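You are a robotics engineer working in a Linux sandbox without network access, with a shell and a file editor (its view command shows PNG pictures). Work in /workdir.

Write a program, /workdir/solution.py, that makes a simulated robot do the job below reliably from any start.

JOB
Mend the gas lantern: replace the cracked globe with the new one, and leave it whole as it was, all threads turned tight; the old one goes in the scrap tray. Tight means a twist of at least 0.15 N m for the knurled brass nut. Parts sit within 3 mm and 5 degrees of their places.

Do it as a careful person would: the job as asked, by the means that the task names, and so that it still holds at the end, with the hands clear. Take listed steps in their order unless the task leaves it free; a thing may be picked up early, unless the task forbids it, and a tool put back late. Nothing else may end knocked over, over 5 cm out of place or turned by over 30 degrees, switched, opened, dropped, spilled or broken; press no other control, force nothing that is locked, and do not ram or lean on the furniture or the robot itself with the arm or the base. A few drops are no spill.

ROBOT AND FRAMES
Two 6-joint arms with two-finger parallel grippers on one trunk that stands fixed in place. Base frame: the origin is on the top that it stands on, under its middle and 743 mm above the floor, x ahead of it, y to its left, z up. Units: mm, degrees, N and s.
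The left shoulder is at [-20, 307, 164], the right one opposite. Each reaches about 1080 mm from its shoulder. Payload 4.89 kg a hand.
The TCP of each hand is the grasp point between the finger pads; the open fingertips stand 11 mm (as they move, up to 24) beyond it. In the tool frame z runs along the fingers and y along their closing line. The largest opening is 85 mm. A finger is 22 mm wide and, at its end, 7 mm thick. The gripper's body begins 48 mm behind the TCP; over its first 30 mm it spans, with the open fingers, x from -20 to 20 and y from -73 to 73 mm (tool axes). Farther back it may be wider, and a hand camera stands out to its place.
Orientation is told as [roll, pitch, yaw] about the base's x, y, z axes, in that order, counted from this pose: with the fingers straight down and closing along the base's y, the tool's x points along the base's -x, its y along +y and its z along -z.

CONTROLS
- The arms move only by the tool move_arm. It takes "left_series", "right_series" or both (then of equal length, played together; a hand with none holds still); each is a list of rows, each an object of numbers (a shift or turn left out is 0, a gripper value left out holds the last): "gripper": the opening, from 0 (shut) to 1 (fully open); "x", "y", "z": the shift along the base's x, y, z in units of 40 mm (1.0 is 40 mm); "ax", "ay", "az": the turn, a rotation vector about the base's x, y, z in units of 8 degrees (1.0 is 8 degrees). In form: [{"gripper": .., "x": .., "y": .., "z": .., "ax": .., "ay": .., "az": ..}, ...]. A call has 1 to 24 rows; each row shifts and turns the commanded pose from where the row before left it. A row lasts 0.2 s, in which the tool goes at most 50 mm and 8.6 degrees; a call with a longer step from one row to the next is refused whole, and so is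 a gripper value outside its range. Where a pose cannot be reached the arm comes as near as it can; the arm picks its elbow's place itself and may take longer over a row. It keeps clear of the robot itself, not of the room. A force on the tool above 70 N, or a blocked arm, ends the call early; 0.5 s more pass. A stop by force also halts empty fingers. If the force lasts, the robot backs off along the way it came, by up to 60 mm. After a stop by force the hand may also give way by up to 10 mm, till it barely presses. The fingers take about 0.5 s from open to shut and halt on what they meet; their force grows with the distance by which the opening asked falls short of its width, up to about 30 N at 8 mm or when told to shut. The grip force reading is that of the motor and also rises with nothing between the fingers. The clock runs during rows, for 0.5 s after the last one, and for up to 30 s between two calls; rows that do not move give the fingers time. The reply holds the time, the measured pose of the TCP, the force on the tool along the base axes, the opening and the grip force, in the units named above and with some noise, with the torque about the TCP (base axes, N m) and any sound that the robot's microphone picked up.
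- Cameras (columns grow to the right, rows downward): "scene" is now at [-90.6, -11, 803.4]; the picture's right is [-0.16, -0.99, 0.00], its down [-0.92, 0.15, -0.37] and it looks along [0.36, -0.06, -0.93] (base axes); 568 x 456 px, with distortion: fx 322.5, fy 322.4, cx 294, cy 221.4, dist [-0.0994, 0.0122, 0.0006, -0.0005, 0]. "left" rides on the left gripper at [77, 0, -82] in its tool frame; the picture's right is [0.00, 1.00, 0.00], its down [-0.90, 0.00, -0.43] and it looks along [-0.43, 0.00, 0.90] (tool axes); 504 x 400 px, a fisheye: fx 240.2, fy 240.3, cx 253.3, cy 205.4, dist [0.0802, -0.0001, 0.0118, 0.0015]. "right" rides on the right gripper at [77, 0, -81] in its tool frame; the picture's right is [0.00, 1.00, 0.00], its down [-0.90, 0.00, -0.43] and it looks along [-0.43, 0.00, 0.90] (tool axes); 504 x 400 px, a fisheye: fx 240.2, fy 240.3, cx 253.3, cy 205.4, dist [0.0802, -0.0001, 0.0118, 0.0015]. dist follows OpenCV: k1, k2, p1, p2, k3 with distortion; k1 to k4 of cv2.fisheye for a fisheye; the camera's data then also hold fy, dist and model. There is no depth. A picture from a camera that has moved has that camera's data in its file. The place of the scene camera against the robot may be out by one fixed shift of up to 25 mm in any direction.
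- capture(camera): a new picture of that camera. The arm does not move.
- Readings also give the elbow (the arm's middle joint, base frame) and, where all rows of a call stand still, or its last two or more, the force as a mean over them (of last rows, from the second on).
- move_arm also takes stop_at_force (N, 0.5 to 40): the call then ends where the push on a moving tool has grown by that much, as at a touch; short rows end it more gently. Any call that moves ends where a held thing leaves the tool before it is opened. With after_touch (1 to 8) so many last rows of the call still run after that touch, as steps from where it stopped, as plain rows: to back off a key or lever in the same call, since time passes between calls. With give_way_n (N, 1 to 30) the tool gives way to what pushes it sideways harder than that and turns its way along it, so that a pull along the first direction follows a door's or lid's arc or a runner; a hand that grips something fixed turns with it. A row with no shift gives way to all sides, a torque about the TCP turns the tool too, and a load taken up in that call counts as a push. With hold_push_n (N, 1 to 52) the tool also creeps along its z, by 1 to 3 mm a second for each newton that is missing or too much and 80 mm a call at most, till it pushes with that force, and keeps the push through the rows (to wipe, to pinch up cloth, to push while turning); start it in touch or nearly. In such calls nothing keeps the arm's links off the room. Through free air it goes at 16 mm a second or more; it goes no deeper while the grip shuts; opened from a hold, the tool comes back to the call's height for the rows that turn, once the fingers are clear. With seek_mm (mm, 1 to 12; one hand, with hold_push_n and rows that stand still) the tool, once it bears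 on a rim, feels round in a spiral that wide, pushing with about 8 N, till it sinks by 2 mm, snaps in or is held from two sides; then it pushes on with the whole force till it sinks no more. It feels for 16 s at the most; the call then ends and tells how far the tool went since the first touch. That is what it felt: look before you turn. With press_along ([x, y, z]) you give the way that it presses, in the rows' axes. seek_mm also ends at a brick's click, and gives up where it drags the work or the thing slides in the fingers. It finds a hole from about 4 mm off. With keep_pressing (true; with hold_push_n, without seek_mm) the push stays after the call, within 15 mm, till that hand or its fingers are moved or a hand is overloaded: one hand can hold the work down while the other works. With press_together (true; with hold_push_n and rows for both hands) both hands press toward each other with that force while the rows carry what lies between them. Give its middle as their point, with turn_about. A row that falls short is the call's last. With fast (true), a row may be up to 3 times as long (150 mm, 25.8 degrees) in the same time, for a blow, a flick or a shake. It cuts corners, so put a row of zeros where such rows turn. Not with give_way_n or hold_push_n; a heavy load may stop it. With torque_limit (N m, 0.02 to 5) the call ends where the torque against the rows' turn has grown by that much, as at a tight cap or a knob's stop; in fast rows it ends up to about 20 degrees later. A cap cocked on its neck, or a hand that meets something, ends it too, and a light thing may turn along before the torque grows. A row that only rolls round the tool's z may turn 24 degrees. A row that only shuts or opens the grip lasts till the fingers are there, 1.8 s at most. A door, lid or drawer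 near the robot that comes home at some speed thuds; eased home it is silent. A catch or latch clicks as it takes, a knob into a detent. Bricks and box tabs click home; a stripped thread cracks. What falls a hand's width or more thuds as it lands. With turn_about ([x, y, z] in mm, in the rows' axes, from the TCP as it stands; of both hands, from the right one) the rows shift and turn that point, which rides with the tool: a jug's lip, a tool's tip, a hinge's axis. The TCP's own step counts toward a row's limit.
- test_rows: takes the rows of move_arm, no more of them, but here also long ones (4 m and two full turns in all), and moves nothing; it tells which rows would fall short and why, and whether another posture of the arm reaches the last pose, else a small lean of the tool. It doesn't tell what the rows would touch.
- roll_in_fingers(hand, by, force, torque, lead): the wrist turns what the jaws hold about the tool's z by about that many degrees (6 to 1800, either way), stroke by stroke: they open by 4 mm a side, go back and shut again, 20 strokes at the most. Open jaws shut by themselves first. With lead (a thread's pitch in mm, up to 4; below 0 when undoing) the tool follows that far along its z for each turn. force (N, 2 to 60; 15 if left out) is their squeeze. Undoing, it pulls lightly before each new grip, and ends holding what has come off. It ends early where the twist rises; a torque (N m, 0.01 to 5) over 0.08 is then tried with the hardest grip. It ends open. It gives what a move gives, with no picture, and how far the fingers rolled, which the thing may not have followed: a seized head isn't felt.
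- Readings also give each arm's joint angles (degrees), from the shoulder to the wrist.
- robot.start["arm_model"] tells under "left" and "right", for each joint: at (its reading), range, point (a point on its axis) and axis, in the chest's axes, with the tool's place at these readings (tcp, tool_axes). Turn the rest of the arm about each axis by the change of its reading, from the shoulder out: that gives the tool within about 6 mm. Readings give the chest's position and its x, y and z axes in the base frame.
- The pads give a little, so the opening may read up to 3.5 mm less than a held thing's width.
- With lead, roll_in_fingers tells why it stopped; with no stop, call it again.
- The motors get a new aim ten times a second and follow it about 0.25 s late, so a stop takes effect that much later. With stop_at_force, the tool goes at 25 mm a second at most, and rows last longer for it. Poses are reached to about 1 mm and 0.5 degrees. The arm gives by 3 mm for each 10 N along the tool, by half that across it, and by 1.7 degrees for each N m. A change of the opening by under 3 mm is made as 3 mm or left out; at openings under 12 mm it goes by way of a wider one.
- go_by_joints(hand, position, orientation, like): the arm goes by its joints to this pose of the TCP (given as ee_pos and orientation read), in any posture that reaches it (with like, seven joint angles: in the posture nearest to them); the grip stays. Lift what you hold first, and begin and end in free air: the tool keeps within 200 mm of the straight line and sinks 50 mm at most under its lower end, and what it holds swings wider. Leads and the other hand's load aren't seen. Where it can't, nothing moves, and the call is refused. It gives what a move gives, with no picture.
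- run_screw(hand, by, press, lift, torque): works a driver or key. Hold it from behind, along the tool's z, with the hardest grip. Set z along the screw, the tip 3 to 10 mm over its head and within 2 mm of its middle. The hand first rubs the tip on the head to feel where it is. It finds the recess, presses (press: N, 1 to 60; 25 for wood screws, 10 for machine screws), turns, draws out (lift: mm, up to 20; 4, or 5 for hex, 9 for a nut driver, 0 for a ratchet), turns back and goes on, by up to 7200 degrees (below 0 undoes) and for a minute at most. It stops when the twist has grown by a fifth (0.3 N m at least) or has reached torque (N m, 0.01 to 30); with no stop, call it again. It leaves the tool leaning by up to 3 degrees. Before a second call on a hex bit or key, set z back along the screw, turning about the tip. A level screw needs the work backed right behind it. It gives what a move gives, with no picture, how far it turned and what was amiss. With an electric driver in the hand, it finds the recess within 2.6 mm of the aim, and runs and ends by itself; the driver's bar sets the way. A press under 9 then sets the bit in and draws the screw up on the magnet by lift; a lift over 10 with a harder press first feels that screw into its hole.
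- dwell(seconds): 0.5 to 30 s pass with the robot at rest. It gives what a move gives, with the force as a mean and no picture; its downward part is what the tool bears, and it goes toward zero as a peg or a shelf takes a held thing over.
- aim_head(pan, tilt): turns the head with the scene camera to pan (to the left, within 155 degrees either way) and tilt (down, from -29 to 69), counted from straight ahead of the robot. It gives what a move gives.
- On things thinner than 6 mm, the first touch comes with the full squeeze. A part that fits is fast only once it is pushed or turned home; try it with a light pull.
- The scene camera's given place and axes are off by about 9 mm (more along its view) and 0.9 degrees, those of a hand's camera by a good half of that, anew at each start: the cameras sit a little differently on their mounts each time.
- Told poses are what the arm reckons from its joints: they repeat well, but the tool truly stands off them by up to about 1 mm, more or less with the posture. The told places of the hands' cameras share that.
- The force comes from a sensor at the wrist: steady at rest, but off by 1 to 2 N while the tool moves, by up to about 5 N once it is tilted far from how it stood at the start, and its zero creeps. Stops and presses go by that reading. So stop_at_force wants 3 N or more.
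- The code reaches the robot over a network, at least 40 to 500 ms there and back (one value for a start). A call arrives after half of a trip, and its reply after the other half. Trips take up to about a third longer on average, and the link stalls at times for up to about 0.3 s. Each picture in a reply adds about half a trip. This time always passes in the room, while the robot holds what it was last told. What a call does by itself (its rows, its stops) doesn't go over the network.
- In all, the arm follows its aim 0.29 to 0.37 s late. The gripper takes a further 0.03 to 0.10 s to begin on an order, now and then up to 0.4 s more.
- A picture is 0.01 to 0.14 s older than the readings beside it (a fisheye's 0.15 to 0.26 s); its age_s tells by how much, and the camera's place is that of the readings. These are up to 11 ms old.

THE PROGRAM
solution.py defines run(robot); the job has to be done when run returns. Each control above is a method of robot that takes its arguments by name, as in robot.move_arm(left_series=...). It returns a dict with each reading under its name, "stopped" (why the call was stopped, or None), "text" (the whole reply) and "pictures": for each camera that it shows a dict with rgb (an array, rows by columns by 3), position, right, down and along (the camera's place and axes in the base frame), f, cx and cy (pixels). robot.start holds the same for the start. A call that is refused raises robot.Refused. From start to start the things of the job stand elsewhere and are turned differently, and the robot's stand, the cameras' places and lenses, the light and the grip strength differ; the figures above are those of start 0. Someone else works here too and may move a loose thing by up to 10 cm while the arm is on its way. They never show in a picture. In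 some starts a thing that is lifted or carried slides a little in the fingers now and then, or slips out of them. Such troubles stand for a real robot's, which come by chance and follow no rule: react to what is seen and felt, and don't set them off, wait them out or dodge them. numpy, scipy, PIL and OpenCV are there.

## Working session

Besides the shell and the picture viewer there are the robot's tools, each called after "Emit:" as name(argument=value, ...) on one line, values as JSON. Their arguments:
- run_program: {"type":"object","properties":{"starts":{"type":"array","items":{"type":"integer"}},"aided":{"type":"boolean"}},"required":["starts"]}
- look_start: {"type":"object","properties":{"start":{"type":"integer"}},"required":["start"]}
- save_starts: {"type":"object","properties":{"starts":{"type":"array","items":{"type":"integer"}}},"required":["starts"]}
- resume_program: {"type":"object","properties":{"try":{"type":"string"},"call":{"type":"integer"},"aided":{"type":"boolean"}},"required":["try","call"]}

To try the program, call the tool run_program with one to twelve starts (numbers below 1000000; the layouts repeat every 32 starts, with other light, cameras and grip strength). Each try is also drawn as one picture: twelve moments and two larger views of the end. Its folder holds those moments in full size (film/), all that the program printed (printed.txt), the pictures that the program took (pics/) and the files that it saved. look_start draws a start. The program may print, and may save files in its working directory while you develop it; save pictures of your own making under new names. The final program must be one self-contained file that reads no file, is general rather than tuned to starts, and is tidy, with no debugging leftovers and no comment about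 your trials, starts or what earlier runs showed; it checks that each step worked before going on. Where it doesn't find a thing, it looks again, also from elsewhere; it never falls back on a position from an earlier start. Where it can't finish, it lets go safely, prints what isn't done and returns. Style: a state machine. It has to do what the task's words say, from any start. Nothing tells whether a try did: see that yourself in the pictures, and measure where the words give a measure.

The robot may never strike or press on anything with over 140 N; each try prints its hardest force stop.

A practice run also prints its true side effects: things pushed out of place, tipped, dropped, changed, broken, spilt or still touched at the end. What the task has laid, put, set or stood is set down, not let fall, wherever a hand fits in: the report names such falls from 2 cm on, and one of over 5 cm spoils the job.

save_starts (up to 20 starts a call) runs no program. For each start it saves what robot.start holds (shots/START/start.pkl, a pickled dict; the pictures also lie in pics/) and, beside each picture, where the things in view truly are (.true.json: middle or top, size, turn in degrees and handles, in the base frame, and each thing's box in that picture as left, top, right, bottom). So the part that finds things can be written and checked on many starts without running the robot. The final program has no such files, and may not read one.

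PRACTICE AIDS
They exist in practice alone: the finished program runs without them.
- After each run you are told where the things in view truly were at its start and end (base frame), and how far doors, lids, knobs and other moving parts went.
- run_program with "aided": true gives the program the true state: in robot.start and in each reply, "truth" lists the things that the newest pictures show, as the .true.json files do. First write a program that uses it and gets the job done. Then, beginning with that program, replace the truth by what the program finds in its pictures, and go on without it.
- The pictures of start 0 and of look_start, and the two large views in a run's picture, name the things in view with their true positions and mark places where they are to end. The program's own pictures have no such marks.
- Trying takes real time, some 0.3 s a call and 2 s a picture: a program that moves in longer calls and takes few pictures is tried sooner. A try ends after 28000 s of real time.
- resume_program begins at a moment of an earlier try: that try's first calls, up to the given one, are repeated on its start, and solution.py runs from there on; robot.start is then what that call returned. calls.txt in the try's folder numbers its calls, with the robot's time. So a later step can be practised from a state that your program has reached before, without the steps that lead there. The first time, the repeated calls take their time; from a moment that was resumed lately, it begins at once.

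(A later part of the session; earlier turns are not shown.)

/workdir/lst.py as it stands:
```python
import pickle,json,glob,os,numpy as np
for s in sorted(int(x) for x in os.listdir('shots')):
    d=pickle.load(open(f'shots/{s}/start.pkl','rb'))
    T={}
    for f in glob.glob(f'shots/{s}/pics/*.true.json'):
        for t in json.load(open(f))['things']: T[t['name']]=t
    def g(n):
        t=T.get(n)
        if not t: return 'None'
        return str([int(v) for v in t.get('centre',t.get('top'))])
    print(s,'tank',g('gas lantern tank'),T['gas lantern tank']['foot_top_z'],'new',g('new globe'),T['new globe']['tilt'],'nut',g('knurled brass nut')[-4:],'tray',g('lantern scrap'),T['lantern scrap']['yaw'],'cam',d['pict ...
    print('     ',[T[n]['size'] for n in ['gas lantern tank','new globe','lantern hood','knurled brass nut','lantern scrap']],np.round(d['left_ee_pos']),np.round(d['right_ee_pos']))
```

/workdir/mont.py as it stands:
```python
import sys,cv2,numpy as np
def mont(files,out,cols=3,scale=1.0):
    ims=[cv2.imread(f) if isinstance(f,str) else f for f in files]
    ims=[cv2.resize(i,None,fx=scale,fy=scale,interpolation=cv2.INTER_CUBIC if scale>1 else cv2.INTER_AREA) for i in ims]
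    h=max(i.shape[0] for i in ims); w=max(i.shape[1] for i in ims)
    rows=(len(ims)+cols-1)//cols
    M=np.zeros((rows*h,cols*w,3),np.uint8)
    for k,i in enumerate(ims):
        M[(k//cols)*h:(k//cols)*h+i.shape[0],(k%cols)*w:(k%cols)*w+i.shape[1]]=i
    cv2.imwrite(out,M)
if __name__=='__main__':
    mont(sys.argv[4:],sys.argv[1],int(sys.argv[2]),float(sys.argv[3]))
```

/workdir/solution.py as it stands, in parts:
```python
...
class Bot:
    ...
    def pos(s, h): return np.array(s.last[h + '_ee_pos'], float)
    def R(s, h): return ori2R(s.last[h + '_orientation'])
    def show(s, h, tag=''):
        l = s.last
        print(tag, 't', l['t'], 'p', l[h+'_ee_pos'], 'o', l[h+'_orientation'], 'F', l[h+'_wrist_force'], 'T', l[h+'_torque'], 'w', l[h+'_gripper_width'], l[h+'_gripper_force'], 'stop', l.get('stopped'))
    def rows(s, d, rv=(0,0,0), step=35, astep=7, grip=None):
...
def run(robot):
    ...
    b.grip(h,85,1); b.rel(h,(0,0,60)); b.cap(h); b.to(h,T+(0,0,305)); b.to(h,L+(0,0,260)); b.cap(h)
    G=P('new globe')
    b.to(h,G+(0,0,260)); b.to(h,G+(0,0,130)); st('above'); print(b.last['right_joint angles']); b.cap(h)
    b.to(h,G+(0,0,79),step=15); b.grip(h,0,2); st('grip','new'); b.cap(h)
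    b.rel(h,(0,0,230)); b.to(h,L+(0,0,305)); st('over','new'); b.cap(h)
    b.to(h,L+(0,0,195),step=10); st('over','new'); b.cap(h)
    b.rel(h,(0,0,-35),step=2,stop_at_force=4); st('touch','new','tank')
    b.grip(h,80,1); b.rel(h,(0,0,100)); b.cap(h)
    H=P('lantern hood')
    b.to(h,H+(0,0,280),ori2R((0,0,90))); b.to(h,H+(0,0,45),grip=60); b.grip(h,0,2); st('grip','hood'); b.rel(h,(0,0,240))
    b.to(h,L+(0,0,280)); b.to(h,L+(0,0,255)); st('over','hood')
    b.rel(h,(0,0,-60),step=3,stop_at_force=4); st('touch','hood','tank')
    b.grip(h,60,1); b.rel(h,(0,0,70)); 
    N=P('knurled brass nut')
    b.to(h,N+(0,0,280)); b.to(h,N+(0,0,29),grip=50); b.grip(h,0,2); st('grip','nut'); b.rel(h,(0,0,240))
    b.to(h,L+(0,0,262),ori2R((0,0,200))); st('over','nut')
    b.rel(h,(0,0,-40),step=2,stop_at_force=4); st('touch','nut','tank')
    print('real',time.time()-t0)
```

View /workdir/tmp/m1.png

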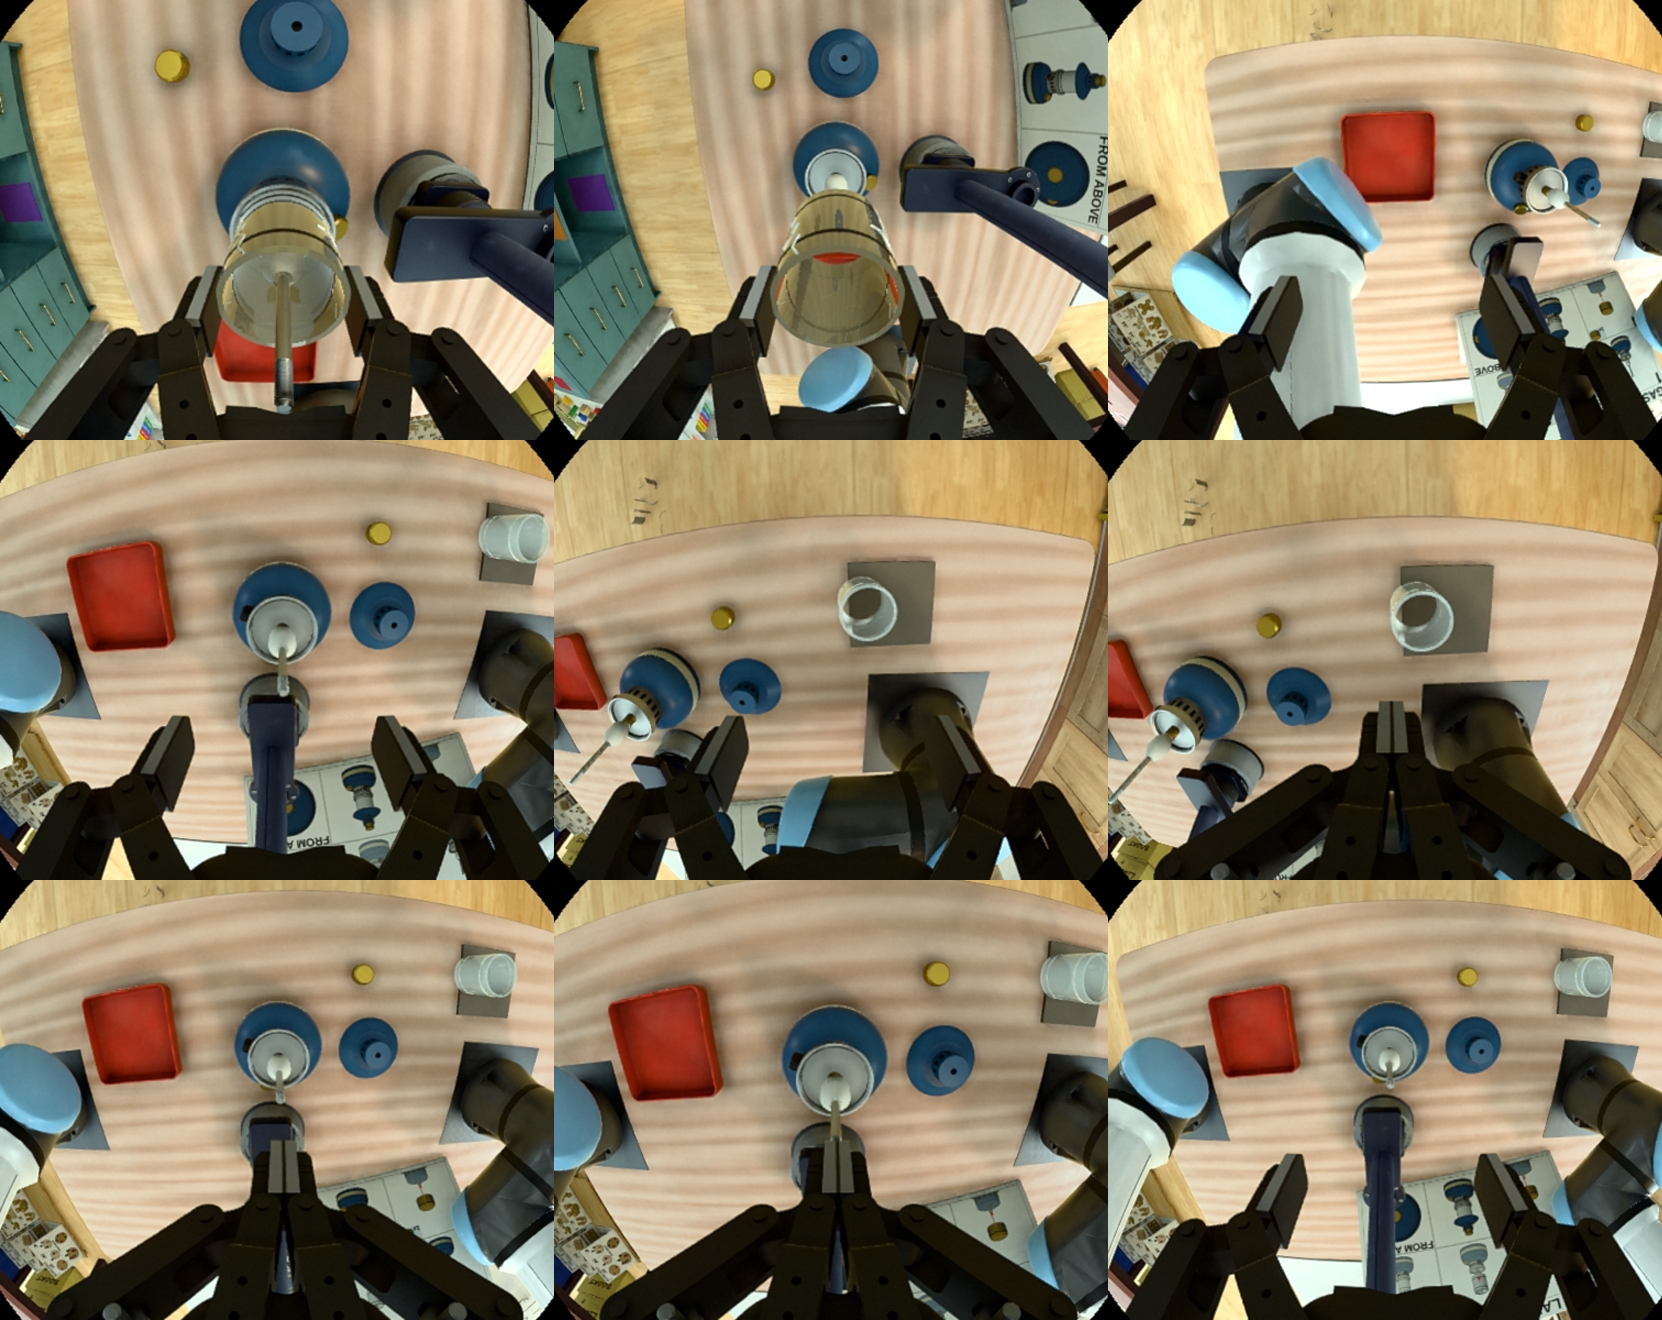

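```bash
cd /workdir
cat > dev/cam.py <<'E'
import numpy as np, json, cv2
def load(f):
    d=json.load(open(f.replace('.png','.json'))); d['rgb']=cv2.imread(f)[:,:,::-1].copy(); return d
def proj(d,P):
    R=np.array([d['right'],d['down'],d['along']]); X=(np.array(P,float)-d['position'])@R.T
    k=d['dist']
    if d['model']=='fisheye':
        r=np.hypot(X[...,0],X[...,1]); t=np.arctan2(r,X[...,2]); t2=t*t
        s=t*(1+t2*(k[0]+t2*(k[1]+t2*(k[2]+t2*k[3]))))/r
        return np.stack([d['cx']+d['f']*s*X[...,0],d['cy']+d['fy']*s*X[...,1]],-1)
    x=X[...,:2]/X[...,2:]; r2=(x**2).sum(-1,keepdims=True)
    return x*(1+k[0]*r2+k[1]*r2*r2)*[d['f'],d['fy']]+[d['cx'],d['cy']]
def plane(d,o,a,b,ra,rb,res=1.0,grid=50):
    A,B=np.meshgrid(np.arange(ra[0],ra[1],res),np.arange(rb[1],rb[0],-res))
    P=np.array(o,float)+A[...,None]*np.array(a,float)+B[...,None]*np.array(b,float)
    uv=proj(d,P).astype(np.float32)
    im=cv2.remap(d['rgb'][:,:,::-1].copy(),uv[...,0],uv[...,1],cv2.INTER_CUBIC)
    im=(255*(im/255.)**0.7).astype(np.uint8); o=im.copy()
    for g in np.arange(np.ceil(ra[0]/grid)*grid,ra[1],grid):
        x=int(round((g-ra[0])/res)); cv2.line(o,(x,0),(x,im.shape[0]),(0,255,0),1); cv2.putText(im,str(int(g)),(x+2,12),0,0.4,(0,0,255),1); cv2.putText(o,str(int(g)),(x+2,12),0,0.4,(0,0,255),1)
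    for g in np.arange(np.ceil(rb[0]/grid)*grid,rb[1],grid):
        y=int(round((rb[1]-g)/res)); cv2.line(o,(0,y),(im.shape[1],y),(0,255,0),1); cv2.putText(im,str(int(g)),(2,y-2),0,0.4,(0,0,255),1); cv2.putText(o,str(int(g)),(2,y-2),0,0.4,(0,0,255),1)
    return cv2.addWeighted(im,0.7,o,0.3,0)
E
python3 - <<'E'
import sys; sys.path.insert(0,'/workdir/dev'); sys.path.insert(0,'/workdir')
from cam import *; from mont import mont
d=load('/workdir/runs/004_start11/pics/020_right.png'); print(d['position'])
a=plane(d,(0,0,0),(1,0,0),(0,0,1),(-200,220),(-30,330),0.6)
e=load('/workdir/shots/12/pics/000_scene.png')
b=plane(e,(0,0,0),(1,0,0),(0,0,1),(-300,220),(-30,900),1.5,100)
c=plane(d,(144,27,-2),(1,0,0),(0,0,1),(-70,70),(-20,225),0.4,10)
cv2.imwrite('/workdir/tmp/m1.png',np.hstack([a[:600],b[:600],c[:600]]))
E
```

```text
[143.7, -179.1, 166.1]
```

View /workdir/tmp/m1.png

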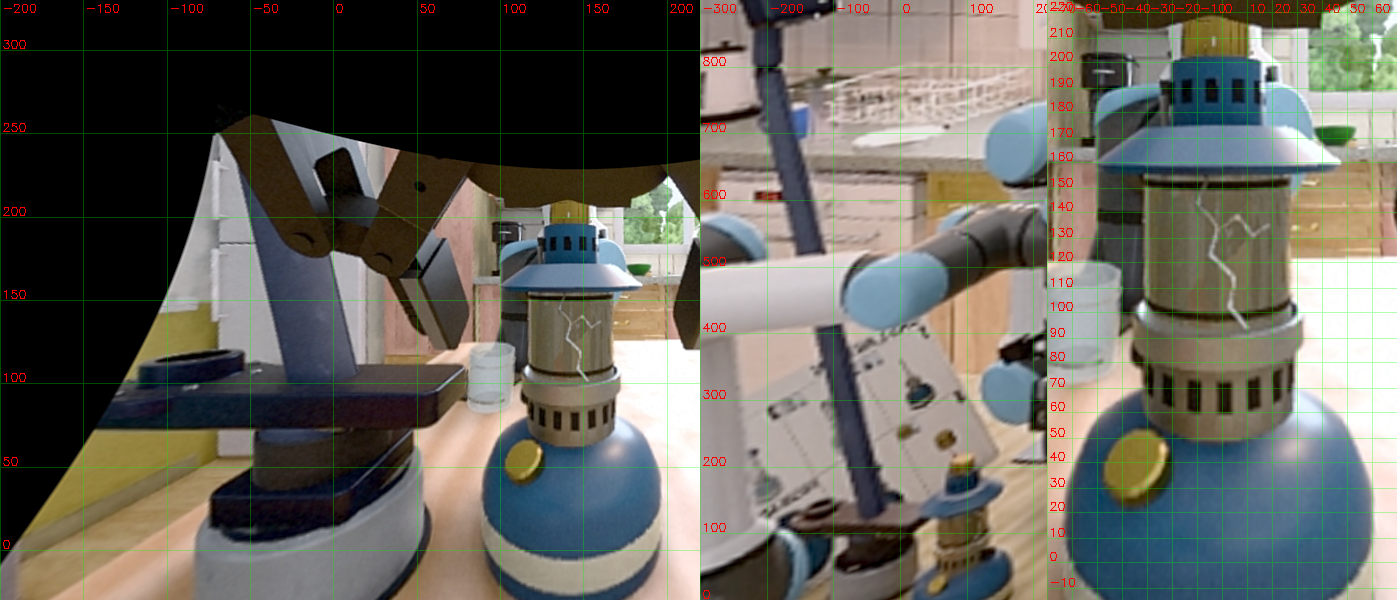

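```bash
mkdir -p /workdir/src; cd /workdir; cat > src/a_head.py <<'E'
"""Mend the gas lantern: nut and hood off, globes swapped, hood and nut on.

Units are mm, degrees, N and N m; places are in the robot's base frame.
The parts of this file: arm model, path planning, robot driver, vision, and
the state machine that does the job.
"""
import itertools
from dataclasses import dataclass, field

import cv2
import numpy as np
from scipy.spatial.transform import Rotation

HANDS = ("left", "right")
OTHER = {"left": "right", "right": "left"}
UP = np.array([0.0, 0.0, 1.0])
FINGERS_DOWN = np.diag([-1.0, 1.0, -1.0])
FULL_OPENING = 85.0


class Trouble(Exception):
    """A step did not work."""


def unit(v):
    return v / np.maximum(np.linalg.norm(v, axis=-1, keepdims=True), 1e-9)


def dot(a, b):
    return np.sum(a * b, axis=-1)


def wrap(angle):
    return (angle + 180.0) % 360.0 - 180.0


def turn(rotation_vector):
    return Rotation.from_rotvec(rotation_vector, degrees=True).as_matrix()


def turn_vector(matrix):
    return Rotation.from_matrix(matrix).as_rotvec(degrees=True)


def turn_between(a, b):
    """The shortest rotation vector that takes direction a to direction b."""
    normal = np.cross(a, b)
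    return unit(normal) * angle_between(a, b)


def angle_between(a, b):
    return np.degrees(np.arctan2(np.linalg.norm(np.cross(a, b)), dot(a, b)))


def compass(angle):
    """The level unit vector at this angle from the base's x."""
    angle = np.radians(angle)
    return np.stack([np.cos(angle), np.sin(angle), 0.0 * angle], axis=-1)


def bearing(v):
    return np.degrees(np.arctan2(v[..., 1], v[..., 0]))


def level_distance(a, b):
    return np.linalg.norm(np.asarray(a)[..., :2] - np.asarray(b)[..., :2], axis=-1)


def at_height(point, z):
    return np.array([point[0], point[1], z])
E
cat > src/b_arm.py <<'E'


# ---------------------------------------------------------------- arm model

def capsule_gap(points, a, b, radius):
    along = b - a
    share = np.clip(dot(points - a, along) / np.maximum(dot(along, along), 1e-9), 0, 1)
    return np.linalg.norm(points - a - share[..., None] * along, axis=-1) - radius


def capsule(a, b, radius):
    """An obstacle is a function that gives the distance of points from it."""
    return lambda points: capsule_gap(points, np.asarray(a, float), np.asarray(b, float), radius)


def outside_gap(*excess):
    excess = np.stack(excess, axis=-1)
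    return np.linalg.norm(np.maximum(excess, 0), axis=-1) + np.minimum(excess.max(axis=-1), 0)


def pillar(foot, radius, height):
    return lambda points: outside_gap(level_distance(points, foot) - radius,
                                      points[..., 2] - foot[2] - height)


def block(foot, yaw, length, width, height):
    return lambda points: outside_gap(np.abs((points - foot) @ compass(yaw)) - length / 2,
                                      np.abs((points - foot) @ compass(yaw + 90)) - width / 2,
                                      points[..., 2] - foot[2] - height)


HEAD_POLE = ((-5, 0, 105), (-155, 0, 760), 22)
HEAD_STAND = [pillar(np.zeros(3), 58, 45), block(np.array([-28.0, 0, 0]), 0, 196, 66, 108),
              capsule(*HEAD_POLE), capsule((-140, 0, 790), (-140, 0, 850), 75)]


class Arm:
    """Kinematics and outline of one arm, elbow up and wrist ahead.

    A stance is [bearing, reach, height, twist, lean x, lean y]: the TCP in
    cylinder coordinates about the arm's base, the tool's yaw counted from the
    arm's heading, and its lean as a level rotation vector.
    """

    UPPER, FORE, OFFSET, WRIST, TOOL = 425.0, 392.0, 134.0, 100.0, 242.0

    def __init__(self, model, chest):
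        self.shoulder = np.add(model["point"][0], chest)
        self.side = np.sign(model["axis"][0][2])
        self.limits = np.delete(np.array(model["range"], float), 2, axis=0)

    def heading(self, around, reach):
        return around - self.side * np.degrees(np.arcsin(np.minimum(self.OFFSET / reach, 1.0)))

    def stance(self, position, axes):
        around, reach = bearing(position - self.shoulder), level_distance(position, self.shoulder)
        heading = self.heading(around, reach)
        lean = turn_between(-UP, axes[:, 2])
        yaw = bearing(-(turn(-lean) @ axes)[:, 0])
        around += wrap(heading) - heading
        return np.array([around, reach, position[2], wrap(yaw - heading), lean[0], lean[1]])

    def stance_at(self, position, twist, lean=(0.0, 0.0)):
        return np.r_[self.stance(position, FINGERS_DOWN)[:3], twist, lean[:2]]

    def pose(self, stance):
        """Position and tool axes of one stance or of many."""
        around, reach, height, twist, lean_x, lean_y = np.moveaxis(stance, -1, 0)
        position = (at_height(self.shoulder, 0) + reach[..., None] * compass(around)
                    + height[..., None] * UP)
        yaw = self.heading(around, reach) + twist
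        lean = np.stack([lean_x, lean_y, 0 * lean_x], axis=-1)
        return position, turn(lean) @ turn(yaw[..., None] * UP) @ FINGERS_DOWN

    def links(self, stances, opening):
        """Capsules round the links for each stance, and which stances are in reach."""
        tcp, axes = self.pose(stances)
        x, y, z = np.moveaxis(axes, -1, 0)
        centre = tcp - self.TOOL * z
        reach = level_distance(centre, self.shoulder)
        around = stances[:, 0] + wrap(bearing(centre - self.shoulder) - stances[:, 0])
        heading = self.heading(around, reach)
        ahead, aside = compass(heading), self.side * compass(heading + 90)
        down = unit(z - dot(z, aside)[:, None] * aside)
        link = np.cross(down, compass(heading + 90))
        wrist = centre - self.OFFSET * aside - self.WRIST * link
        span = wrist - self.shoulder
        bend = np.arccos(np.clip((dot(span, span) - self.UPPER ** 2 - self.FORE ** 2)
                                 / (2 * self.UPPER * self.FORE), -1, 1))
        lift = (np.arctan2(dot(span, ahead), span[:, 2])
                - np.arctan2(self.FORE * np.sin(bend), self.UPPER + self.FORE * np.cos(bend)))
        shoulder = self.shoulder + 0 * tcp
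        elbow = shoulder + self.UPPER * (np.sin(lift)[:, None] * ahead + np.cos(lift)[:, None] * UP)
        pitch = np.arctan2(-link[:, 2], dot(link, ahead))
        roll = np.arctan2(dot(np.cross(x, link), z), -dot(x, link))
        joints = np.column_stack([self.side * heading, np.degrees(np.column_stack(
            [lift, bend, lift + bend - pitch, np.arccos(dot(z, aside)), self.side * roll]))])
        in_reach = (np.all((joints > self.limits[:, 0] + 2) & (joints < self.limits[:, 1] - 2), axis=1)
                    & (reach > self.OFFSET + 12) & (joints[:, 2] > 18))
        tip = (opening / 2 + 2) * y
        knuckle = (opening / 4 + 32) * y
        return in_reach, {
            "column": (shoulder - 150 * UP, shoulder + 15 * UP, 66),
            "shoulder": (shoulder + 38 * aside, shoulder + 158 * aside, 62),
            "upper arm": (shoulder + 138 * aside, elbow + 138 * aside, 50),
            "elbow": (elbow + 27 * aside, elbow + 147 * aside, 58),
            "forearm": (elbow + 7 * aside, wrist + 7 * aside, 40),
            "wrist": (wrist - 13 * aside, wrist + 127 * aside, 42),
            "wrist link": (centre - 120 * link, centre, 42),
            "hand": (centre - 20 * z, tcp - 90 * z, 41),
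            "camera": (tcp + 45 * x - 115 * z, tcp + 82 * x - 98 * z, 28),
            "knuckles": (tcp - 60 * z - knuckle, tcp - 60 * z + knuckle, 22),
            "finger": (tcp - 50 * z + knuckle, tcp + 4 * z + tip, 13),
            "thumb": (tcp - 50 * z - knuckle, tcp + 4 * z - tip, 13),
        }

    def obstacles(self, stance, opening=FULL_OPENING):
        _, links = self.links(stance[None], opening)
        return [capsule(a[0], b[0], radius) for a, b, radius in links.values()]

    def clearance(self, stances, obstacles, opening=FULL_OPENING, load=()):
        """For each stance the least gap of arm and load to the obstacles and to the arm itself.

        load: capsules in the tool's frame.
        """
        stances = np.atleast_2d(stances)
        in_reach, links = self.links(stances, opening)
        tcp, axes = self.pose(stances)
        parts = list(links.values()) + [(tcp + axes @ a, tcp + axes @ b, r) for a, b, r in load]
        centres, radii, order = [], [], []
        for index, (a, b, radius) in enumerate(parts[1:], start=1):
            count = 2 + int(np.linalg.norm(b[0] - a[0]) / (0.8 * radius))
            centres.append(np.linspace(a, b, count, axis=1))
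            radii += [radius] * count
            order += [index] * count
        centres, radii, order = np.concatenate(centres, axis=1), np.array(radii), np.array(order)
        gap = np.where(in_reach, 200.0, -200.0)
        for obstacle in obstacles:
            gap = np.minimum(gap, (obstacle(centres) - radii).min(axis=1))
        names = list(links)
        for name, first in (("column", "wrist"), ("shoulder", "wrist"), ("upper arm", "wrist"),
                            ("forearm", "hand")):
            a, b, radius = links[name]
            far = order >= names.index(first)
            own = capsule_gap(centres[:, far], a[:, None], b[:, None], radius) - radii[far]
            gap = np.minimum(gap, own.min(axis=1))
        return gap
E
cat > dev/reach.py <<'E'
import pickle,json,glob,os,time
exec(open('/workdir/src/a_head.py').read()+open('/workdir/src/b_arm.py').read())
for s in range(32):
    d=pickle.load(open(f'/workdir/shots/{s}/start.pkl','rb'))
    T={}
    for f in glob.glob(f'/workdir/shots/{s}/pics/*.true.json'):
        for t in json.load(open(f))['things']: T[t['name']]=t
    arms={h:Arm(d['arm_model'][h],d['chest position']) for h in HANDS}
    z0=T['gas lantern tank']['foot_top_z'][0]
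    L=at_height(T['gas lantern tank']['centre'],z0); G=at_height(T['new globe']['centre'],z0); Y=at_height(T['lantern scrap']['top'],z0)
    out=[]
    for h in HANDS:
        A=arms[h]
        st=A.stance(np.array(d[h+'_ee_pos']),FINGERS_DOWN)
        ok,l=A.links(st[None],85)
        if s<2: print(ok,l['forearm'][0],d[h+'_elbow'])
        obs=HEAD_STAND+arms[OTHER[h]].obstacles(st)[:1]
        for nm,P,zs,o in (('L',L,(171,230,330),[]),('G',G,(76,130,180),[pillar(L,60,110),pillar(L,15,215)]),('T',Y,(76,130),[pillar(L,60,110),pillar(L,15,215)])):
            tw=np.arange(-165,166,15)
            c=np.array([A.clearance(np.array([A.stance_at(P+z*UP,t) for t in tw]),obs+o) for z in zs]).min(0)
            out.append(f'{h[0]}{nm} {c.max():4.0f}/{(c>8).sum():2d}')
    print(s,' | '.join(out))
E
python3 dev/reach.py
```

```text
[ True] [[159.28692699 341.1195505  569.70183733]] [158.8, 341.1, 570.0]
[ True] [[-115.42728474 -262.32405478  517.60651022]] [-115.0, -262.0, 518.0]
0 lL   81/23 | lG   38/14 | lT   81/23 | rL   81/23 | rG -200/ 0 | rT   81/23
[ True] [[ 53.24375976 415.23682368 588.77612019]] [52.9, 414.9, 589.0]
[ True] [[   9.22434715 -414.54005821  585.77998069]] [8.9, -414.8, 585.8]
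1 lL   81/23 | lG   81/23 | lT   60/23 | rL   81/23 | rG   57/23 | rT   81/23
2 lL   81/23 | lG   81/23 | lT   40/17 | rL   81/23 | rG   46/18 | rT   81/23
3 lL   81/23 | lG   81/23 | lT   61/23 | rL   81/23 | rG   51/23 | rT   77/23
4 lL   81/23 | lG   74/23 | lT   56/23 | rL   81/23 | rG   34/10 | rT   81/23
5 lL   81/23 | lG   67/20 | lT   13/ 4 | rL   81/23 | rG    8/ 2 | rT   70/21
6 lL   81/23 | lG   50/22 | lT   51/19 | rL   81/23 | rG   56/23 | rT  -20/ 0
7 lL   81/23 | lG   67/23 | lT   81/23 | rL   81/23 | rG   80/23 | rT   81/23
8 lL   76/23 | lG   46/18 | lT   81/23 | rL   81/23 | rG  -29/ 0 | rT   81/23
9 lL   81/23 | lG   25/ 7 | lT   81/23 | rL   81/23 | rG -200/ 0 | rT   81/23
10 lL   81/23 | lG   62/23 | lT   34/ 9 | rL   81/23 | rG   40/18 | rT   81/23
11 lL   81/23 | lG   40/17 | lT   68/21 | rL   81/23 | rG   56/23 | rT   10/ 3
12 lL   81/23 | lG   81/23 | lT   53/23 | rL   81/23 | rG   65/23 | rT   76/23
13 lL   81/23 | lG   53/19 | lT   70/23 | rL   81/23 | rG  -15/ 0 | rT   81/23
14 lL   81/23 | lG   76/23 | lT   36/10 | rL   81/23 | rG   35/ 9 | rT   81/23
15 lL   81/23 | lG   78/23 | lT   68/23 | rL   81/23 | rG   25/ 6 | rT   81/23
16 lL   81/23 | lG   81/23 | lT   38/18 | rL   81/23 | rG   41/18 | rT   81/23
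17 lL   81/23 | lG   81/23 | lT   32/14 | rL   81/23 | rG   52/23 | rT   81/23
18 lL   81/23 | lG   81/23 | lT   61/23 | rL   81/23 | rG   62/23 | rT   81/23
19 lL   81/23 | lG   81/23 | lT   51/23 | rL   81/23 | rG   68/23 | rT   81/23
20 lL   81/23 | lG   81/23 | lT   49/20 | rL   81/23 | rG   81/23 | rT   81/23
21 lL   81/23 | lG   81/23 | lT   81/23 | rL   81/23 | rG   39/18 | rT   81/23
22 lL   81/23 | lG   81/23 | lT   29/10 | rL   81/23 | rG   27/ 6 | rT   81/23
23 lL   81/23 | lG   73/22 | lT   45/19 | rL   81/23 | rG   17/ 4 | rT   81/23
24 lL   81/23 | lG   81/23 | lT   16/ 4 | rL   81/23 | rG   70/23 | rT   72/21
25 lL   81/23 | lG   74/23 | lT   72/23 | rL   81/23 | rG   48/20 | rT   81/23
26 lL   81/23 | lG   78/23 | lT   15/ 4 | rL   81/23 | rG   25/ 5 | rT   72/21
27 lL   38/23 | lG   66/23 | lT   81/23 | rL   81/23 | rG   39/16 | rT   81/23
28 lL   81/23 | lG   61/23 | lT   64/23 | rL   81/23 | rG   61/23 | rT   81/23
29 lL   81/23 | lG   62/19 | lT   60/23 | rL   81/23 | rG    1/ 0 | rT   81/23
30 lL   81/23 | lG   56/21 | lT   49/23 | rL   81/23 | rG   10/ 2 | rT   81/23
31 lL   81/23 | lG   81/23 | lT   47/22 | rL   81/23 | rG   48/22 | rT   81/23
```

```bash
cd /workdir; cat > src/c_motion.py <<'E'


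# ------------------------------------------------------------ path planning

ROW_SHIFT, ROW_TURN, ROW_ROLL = 42.0, 8.0, 23.5
CARRY_SHIFT = 30.0


def row_count(a, b, shift=ROW_SHIFT):
    """How many rows the way between two stances takes."""
    step = b - a
    if np.allclose(np.delete(step, 3), 0):
        return abs(step[3]) / ROW_ROLL
    length = np.linalg.norm([np.radians(step[0]) * max(a[1], b[1]), step[1], step[2]])
    return max(length / shift, np.linalg.norm([abs(step[0] + step[3]), *step[4:]]) / ROW_TURN)


def fill_in(corners, shift=ROW_SHIFT, density=1.0):
    pieces = [np.linspace(a, b, int(np.ceil(density * row_count(a, b, shift))) + 1)[1:]
              for a, b in zip(corners, corners[1:])]
    return np.vstack([corners[0]] + pieces)


def routes(start, goal):
    """Ways from one stance to another as lists of corners, the quickest first."""
    found = [[start, goal]]
    top, middle = max(start[2], goal[2]), (start + goal) / 2
    for rise, timing in itertools.product((0, 40, 90, 150, 220, 300), ("along", "first", "last", "halfway")):
        up, over = start.copy(), goal.copy()
        up[2] = over[2] = top + rise
        leave, arrive = up.copy(), over.copy()
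        if timing == "first":
            leave[3] = goal[3]
        if timing == "last":
            arrive[3] = start[3]
        for detour, shares in itertools.product((0, 60, -60, 130, -130, 220, -220), ((0.5, 0.5), (0.1, 0.9))):
            ways = [leave + share * (arrive - leave) for share in shares]
            for way, twist in zip(ways, (start[3], goal[3])):
                way[1] = max(middle[1] + detour, Arm.OFFSET + 30)
                way[3] = twist if timing == "halfway" else way[3]
            found.append([start, up, leave, *ways, arrive, over, goal])
    return sorted(found, key=lambda way: sum(row_count(a, b) for a, b in zip(way, way[1:])))


def plan_route(start, goal, clearance):
    """The quickest route that keeps a margin; near its ends it may be as close as they are."""
    end_gaps = clearance(np.array([start, goal]))
    if end_gaps[1] < 0:
        return None
    ways = routes(start, goal)
    for margin in (24.0, 10.0):
        for corners in ways:
            if all(keeps_margin(fill_in(corners, density=density), clearance, end_gaps, margin)
                   for density in (0.4, 3.0)):
                return corners
    return None


def keeps_margin(stances, clearance, end_gaps, margin):
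    places = stances[:, 1:2] * compass(stances[:, 0]) + stances[:, 2:3] * UP
    needed = np.full(len(stances), margin)
    for end, gap in zip(places[[0, -1]], end_gaps):
        away = np.linalg.norm((places - end) * [1, 1, 0.15], axis=1)
        needed = np.minimum(needed, gap - 4 + 0.2 * away)
    return bool(np.all(clearance(stances) >= needed))


# ------------------------------------------------------------- robot driver

def row(shift=(0, 0, 0), rotation=(0, 0, 0), opening=None):
    values = np.r_[np.divide(shift, 40.0), np.divide(rotation, 8.0)]
    result = dict(zip(("x", "y", "z", "ax", "ay", "az"), values.tolist()))
    if opening is not None:
        result["gripper"] = float(np.clip(opening / FULL_OPENING, 0, 1))
    return result


def pause(count):
    return [row()] * count


class Hand:
    """One arm with its gripper: readings, and moves that keep track of the commanded pose."""

    GIVE = np.array([0.15, 0.15, 0.3])

    def __init__(self, robot, name):
        self.robot, self.name = robot, name
        self.arm = Arm(robot.start["arm_model"][name], robot.start["chest position"])
        self.reply = robot.start
        self.force_zero = np.zeros(3)
        self.aim, self.aim_axes = self.position, self.axes

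    def reading(self, key):
        return np.array(self.reply[f"{self.name}_{key}"], float)

    @property
    def position(self):
        return self.reading("ee_pos")

    @property
    def axes(self):
        return Rotation.from_euler("xyz", self.reading("orientation"), degrees=True).as_matrix() @ FINGERS_DOWN

    @property
    def stance(self):
        return self.arm.stance(self.aim, self.aim_axes)

    @property
    def opening(self):
        return float(self.reading("gripper_width"))

    @property
    def force(self):
        return self.reading("wrist_force") - self.force_zero

    def tare(self):
        self.force_zero = self.reading("wrist_force")

    def play(self, rows, **options):
        """Run rows; tells whether they ran to their end without a stop."""
        for first in range(0, len(rows), 24):
            batch = rows[first:first + 24]
            self.reply = self.robot.move_arm(**{f"{self.name}_series": batch}, **options)
            for step in batch:
                self.aim = self.aim + [40 * step[key] for key in ("x", "y", "z")]
                self.aim_axes = turn([8 * step[key] for key in ("ax", "ay", "az")]) @ self.aim_axes
            self._follow_reading()
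            if self.reply["stopped"]:
                return False
        return True

    def _follow_reading(self):
        """Stops and presses move the commanded pose; take that over from the readings."""
        unloaded = self.position - self.GIVE * self.force
        self.aim = np.where(np.abs(unloaded - self.aim) > 1.5, unloaded, self.aim)
        error = turn_vector(self.axes @ self.aim_axes.T)
        self.aim_axes = turn(np.where(np.abs(error) > 1.5, error, 0)) @ self.aim_axes

    def line(self, target, axes=None, shift=CARRY_SHIFT):
        way = np.asarray(target) - self.aim
        rotation = np.zeros(3) if axes is None else turn_vector(axes @ self.aim_axes.T)
        count = 1 + int(max(np.linalg.norm(way) / shift, np.linalg.norm(rotation) / ROW_TURN))
        return [row(way / count, rotation / count)] * count

    def move(self, target, axes=None, shift=CARRY_SHIFT):
        self.play(self.line(target, axes, shift))
        self._expect(target)

    def feel(self, target, force=4.0):
        """Go slowly toward the target; tells whether the tool touched something."""
        return not self.play(self.line(target, shift=4.0), stop_at_force=force)

    def follow(self, corners, shift=ROW_SHIFT):
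        positions, axes = self.arm.pose(fill_in(corners, shift))
        rows = []
        for way, before, after in zip(np.diff(positions, axis=0), axes, axes[1:]):
            rotation = turn_vector(after @ before.T)
            only_rolls = np.linalg.norm(way) < 1e-6 and abs(unit(rotation) @ after[:, 2]) > 0.9999
            count = 1 + int(max(np.linalg.norm(way) / 48, np.linalg.norm(rotation) / (23.9 if only_rolls else 8.4)))
            rows += [row(way / count, rotation / count)] * count
        self.play(rows)
        self._expect(positions[-1])

    def _expect(self, target):
        if self.reply["stopped"] or np.linalg.norm(self.position - target) > 6:
            raise Trouble(f"the {self.name} hand did not get where it was sent")

    def settle(self, target, tolerance=0.5):
        """Work off the rest that friction in the joints leaves of a move."""
        for _ in range(3):
            error = target - self.position
            if np.linalg.norm(error * [1, 1, 0.5]) < tolerance:
                return
            self.play(self.line(self.aim + error))

    def grip(self, opening):
        self.play([row(opening=opening)])

    def roll(self, angle, step=ROW_ROLL, rise=0.0):
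        """Rows that turn the tool about its own axis, anticlockwise as seen from behind it."""
        count = int(np.ceil(abs(angle) / step))
        back = -self.aim_axes[:, 2]
        return [row(rise / count * back, angle / count * back) for _ in range(count)]
E
cat > dev/aided1.py <<'E'

import pickle, time
NAMES={'tank':'gas lantern tank','nut':'knurled brass nut','hood':'lantern hood','old':'cracked globe','new':'new globe'}
HT={'tank':214,'nut':18,'hood':42,'old':70,'new':70}
GRIP={'nut':28,'hood':45,'old':73,'new':73}; WID={'nut':28,'hood':36,'old':58,'new':58}; RAD={'nut':14,'hood':48,'old':29,'new':29}
SEAT={'nut':202,'hood':160,'new':98}
class Spy:
    def __init__(s,r):
        s.r=r; s.start=r.start; s.Refused=r.Refused; s.T={}; s.n=0; s.log=open('calls.log','w'); s.note(r.start,'start'); s.k=0
    def note(s,rep,name):
        ch=[]
        for t in rep.get('truth') or []:
            o=s.T.get(t['name']); c=t.get('centre',t.get('top'))
            if o is None or np.abs(np.subtract(o.get('centre',o.get('top')),c)).max()>0 or o.get('tilt')!=t.get('tilt') or o.get('yaw')!=t.get('yaw'): ch.append((t['name'].split()[-2][:3]+t['name'].split()[-1],[int(v) for v in c],t.get('yaw'),t.get('tilt')))
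            s.T[t['name']]=t
        ex=[x for x in rep['text'].split('\n') if not x.startswith(('left_','right_','left joints','right joints','chest','head','t:'))]
        h='left' if 'left' in name else 'right'
        print(s.n,name,rep.get('t'),*[rep.get(h+'_'+k) for k in('ee_pos','orientation','wrist_force','torque','gripper_width')] if 't' in rep else '',ch,ex,file=s.log,flush=True)
    def __getattr__(s,name):
        def f(**kw):
            rep=getattr(s.r,name)(**kw); s.n+=1; s.note(rep,name+' '+' '.join(k if 'series' in k else f'{k}={v}' for k,v in kw.items())); return rep
        return f
def run(robot):
    t0=time.time()
    R=Spy(robot); T=R.T
    H={h:Hand(R,h) for h in HANDS}
    def snap(hand,tag):
        p=R.capture(camera=hand.name)['pictures'][hand.name]
        pickle.dump(dict(pic=p,hand=hand.name,position=hand.position,axes=hand.axes,opening=hand.opening,truth=dict(T),tag=tag,stances={h:H[h].stance for h in HANDS}),open(f'v{R.k:03d}_{tag}.pkl','wb')); R.k+=1
    for h in HANDS:
        hand=H[h]; st=hand.stance
        yaw0=0
        snap(hand,'survey')
        for tw in (-115,115) :
            g=st.copy(); g[3]=tw*hand.arm.side; hand.follow([hand.stance,g]); snap(hand,'survey')
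    z0=T[NAMES['tank']]['foot_top_z'][0]
    def foot(n): return np.array(T[NAMES[n]]['centre'])-HT[n]/2*UP
    def tray(): return at_height(T['lantern scrap']['top'],z0)
    def obst(skip=()):
        o=HEAD_STAND+[]
        if 'tank' not in skip: o+=[pillar(foot('tank'),60,62),pillar(foot('tank'),45,108),pillar(foot('tank'),12,214)]
        if 'tray' not in skip: o.append(block(tray(),T['lantern scrap']['yaw'],140,140,28))
        o+=[pillar(foot(n),RAD[n],HT[n]) for n in RAD if n not in skip]
        if 'lantern leaflet' in T:
            l=T['lantern leaflet']; c=at_height(l['centre'],z0)
            o+=[block(c,l['yaw'],420,193,90),block(c,l['yaw'],420,140,180),block(c,l['yaw'],420,90,265)]
        return o
    def load(n):
        if n is None: return ()
        g=GRIP[n]
        if n=='hood': return [(np.array([a,b,g-14.]),np.array([-a,-b,g-14.]),15) for a,b,_ in 35*compass(np.arange(0,180,45.))]
        return [(np.array([0,0,g-HT[n]+RAD[n]*.7]),np.array([0,0,g-RAD[n]*.7]),RAD[n]+2)]
    def twists(hand,P,zs,skip,held=None):
        tw=np.arange(-165,166,15.); A=hand.arm; o=obst(skip)+H[OTHER[hand.name]].arm.obstacles(H[OTHER[hand.name]].stance)[:1]
        return tw,np.array([A.clearance(np.array([A.stance_at(P+z*UP,t) for t in tw]),o,load=load(held)) for z in zs]).min(0)
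    LAN=('tank','nut','hood','old')
    sc={h:min(twists(H[h],foot('new'),(73,130),('new',))[1].max(),twists(H[h],tray(),(77,130),('tray',))[1].max(),np.sort(twists(H[h],foot('tank'),(171,330),LAN)[1])[5]) for h in HANDS}
    hand=H[max(sc,key=sc.get)]; idle=H[OTHER[hand.name]]; A=hand.arm; print(sc)
    def best(P,zs,skip,held=None):
        tw,c=twists(hand,P,zs,skip,held); return tw[np.argmax(np.minimum(c,45)-0.08*np.abs(tw-hand.stance[3]))]
    def make_room(stances):
        o=[c for s in stances for c in A.obstacles(s)]
        if idle.arm.clearance(idle.stance,o)[0]>25: return
        extra=[A.stance_at(P+z*UP,t) for P,zs in((foot('new'),(73,200)),(tray(),(73,200)),(foot('tank'),(171,340))) for z in zs for t in (0,120,-120)]
        o2=[c for s in extra for c in A.obstacles(s)]
        C=np.array([[hd-idle.arm.heading(0,r),r,z,idle.stance[3],0,0] for hd in range(-160,161,20) for r in (200,320,450) for z in (430,560,680)],float)
        c=np.minimum(idle.arm.clearance(C,o),idle.arm.clearance(C,obst())+10); c2=idle.arm.clearance(C,o2)
        cost=np.array([row_count(idle.stance,x) for x in C])-np.minimum(c,60)*0.5-np.minimum(c2,60)*0.3
        oo=obst()+A.obstacles(hand.stance)
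        for i in np.argsort(cost)[:25]:
            if c[i]<20: continue
            way=plan_route(idle.stance,C[i],lambda s:idle.arm.clearance(s,oo))
            if way is not None: print('park',C[i].round(),c[i],c2[i]); idle.follow(way); return
        raise Trouble('no parking')
    def go(P,tw,held=None,low=0):
        goal=A.stance_at(P,tw); o=obst((held,))+idle.arm.obstacles(idle.stance)[:1]
        way=plan_route(hand.stance,goal,lambda s:A.clearance(s,o,hand.opening,load(held)))
        if way is None: raise Trouble('no route %s %s'%(P,A.clearance(np.array([hand.stance,goal]),o,hand.opening,load(held))))
        make_room(list(fill_in(way,density=0.7))+[A.stance_at(P-low*UP,tw)])
        hand.follow(way,CARRY_SHIFT if held else ROW_SHIFT)
    def check(n):
        if abs(hand.opening-WID[n])>4: 
            hand.play(pause(10)); snap(hand,'lost_'+n); raise Trouble('lost '+n)
    def pick(n,skip,hover,lift):
        tw=best(foot(n),(GRIP[n],GRIP[n]+hover),skip); hand.grip(85)
        for _ in range(3):
            P=foot(n); go(P+(GRIP[n]+hover)*UP,tw,low=hover); snap(hand,'hover_'+n)
            if np.linalg.norm(foot(n)-P)<3: break
            print('MOVED',n,P,foot(n))
        P=foot(n)+GRIP[n]*UP
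        if hand.feel(P): raise Trouble('touch')
        hand.settle(P); snap(hand,'at_'+n); hand.grip(0); check(n); snap(hand,'grip_'+n)
        if lift:
            hand.play(hand.line(hand.aim+15*UP,shift=4)+hand.line(hand.aim+(lift-15)*UP,shift=20)); check(n); snap(hand,'lift_'+n)
    def put(n,P,skip,hover,near,off=(0,0,0)):
        tw=best(P,(GRIP[n],GRIP[n]+hover),skip+(n,),n)
        go(P+(GRIP[n]+hover)*UP,tw,n,low=hover); check(n); snap(hand,'carry_'+n)
        d=hand.position-foot(n); hand.tare()
        Q=P+d+near*UP+off; hand.move(Q); hand.settle(Q); snap(hand,'near_'+n)
        t=hand.feel(hand.aim-(near+5)*UP); print('put',n,t,'left',(hand.position-(P+d)).round(1),T[NAMES[n]]['tilt'])
        if hand.position[2]-(P+d)[2]>2.5:
            hand.play(pause(8),hold_push_n=8); print(' pushed',(hand.position-(P+d)).round(1),hand.force,T[NAMES[n]]['tilt'])
    def leave(n,rise):
        hand.grip(WID[n]+25); hand.move(hand.aim+rise*UP); hand.tare(); snap(hand,'left_'+n)
    def spot(n):
        pts=np.array([[60,420],[60,-420],[0,0],foot('tank')[:2]+(50,0),tray()[:2]+(50,0),foot('new')[:2]+(20,0)],np.float32); hull=cv2.convexHull(pts)
        C=np.array([(x,y,z0) for x in range(0,600,20) for y in range(-400,400,20) if cv2.pointPolygonTest(hull,(float(x),float(y)),True)>RAD[n]-10],float)
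        o=obst((n,))+[pillar(foot('new'),80,6)]+[pillar(at_height(H[h].arm.shoulder,z0),110,6) for h in HANDS]
        g=np.min([f(C+3*UP) for f in o],axis=0)-RAD[n]
        C=C[np.argsort(-np.minimum(g,45)+0.05*level_distance(C,foot('tank')))]
        for P in C[:80]:
            if twists(hand,P,(GRIP[n],GRIP[n]+50),(n,))[1].max()>20: return P
        raise Trouble('no spot')
    try:
        hand.grip(85)
        for tw,z in ((-120,400),(0,400),(120,400),(120,275),(0,275),(-120,275)):
            go(foot('tank')+z*UP,tw); snap(hand,'calib')
        P=foot('nut')+GRIP['nut']*UP
        hand.play(hand.roll(-35)); hand.feel(P); hand.settle(P); snap(hand,'at_nut'); hand.tare(); hand.grip(0); check('nut'); snap(hand,'grip_nut')
        hand.play(pause(4)+hand.roll(60,10),hold_push_n=15); 
        hand.play([row((hand.position[2]-hand.aim[2])*UP)]+hand.roll(250,rise=0.7))
        for i in range(10):
            hand.play([row(opening=38)]+hand.roll(-310)+[row(),row(opening=0)]); z=hand.position[2]
            hand.play(hand.roll(310,rise=0.3)+[row(),row(1.8*UP)]+pause(2))
            if hand.force[2]>-2.0:
                hand.play([row(1.5*UP)]+pause(2))
                if hand.force[2]>-2.0: break
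                hand.play([row(-1.5*UP)])
            hand.play([row(-1.24*UP)])
        print('off after',i+2,hand.reply['t'])
        hand.move(hand.aim+35*UP,shift=6); check('nut'); snap(hand,'lift_nut')
        put('nut',spot('nut'),(),50,12); leave('nut',50)
        pick('hood',LAN,55,80); put('hood',spot('hood'),(),50,12); leave('hood',50)
        pick('old',LAN,85,145); put('old',tray()+4*UP,('tray',),60,12); leave('old',50)
        pick('new',('new',),50,40); put('new',foot('tank')+98*UP,LAN,145,22); leave('new',90)
        pick('hood',('hood',),50,40); put('hood',foot('tank')+160*UP,LAN+('new',),80,60); leave('hood',60)
        pick('nut',('nut',),50,40); put('nut',foot('tank')+208*UP,LAN+('new',),35,12)
        for i in range(10):
            a=hand.stance[3]+160
            ok=hand.play(pause(2)+hand.roll(-a,18),hold_push_n=8,torque_limit=0.12); print('stroke',i,ok,hand.position,hand.force.round(1),hand.reading('torque')[2],T[NAMES['nut']]['centre'],T[NAMES['nut']]['yaw'],T[NAMES['tank']]['yaw'])
            if not ok: break
            hand.play([row((hand.position[2]-hand.aim[2])*UP),row(),row(opening=38)]+hand.roll(320)+[row(),row(opening=0)])
        for i in range(3):
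            ok=hand.play(pause(4)+hand.roll(-min(30,hand.stance[3]+173),2),hold_push_n=18,torque_limit=0.2); print('tight',i,ok,hand.position,hand.force.round(1),hand.reading('torque')[2],T[NAMES['nut']]['centre'],T[NAMES['nut']]['yaw'],T[NAMES['tank']]['yaw'])
            if not ok or abs(wrap(T[NAMES['nut']]['yaw']-T[NAMES['tank']]['yaw']))<2: break
        hand.play([row((hand.position[2]-hand.aim[2])*UP),row()]); leave('nut',60)
    except Trouble as e: print('TROUBLE',e)
    print('real',time.time()-t0,'cpu',time.process_time())
E
cat src/a_head.py src/b_arm.py src/c_motion.py dev/aided1.py > solution.py
```

```text
(no output)
```

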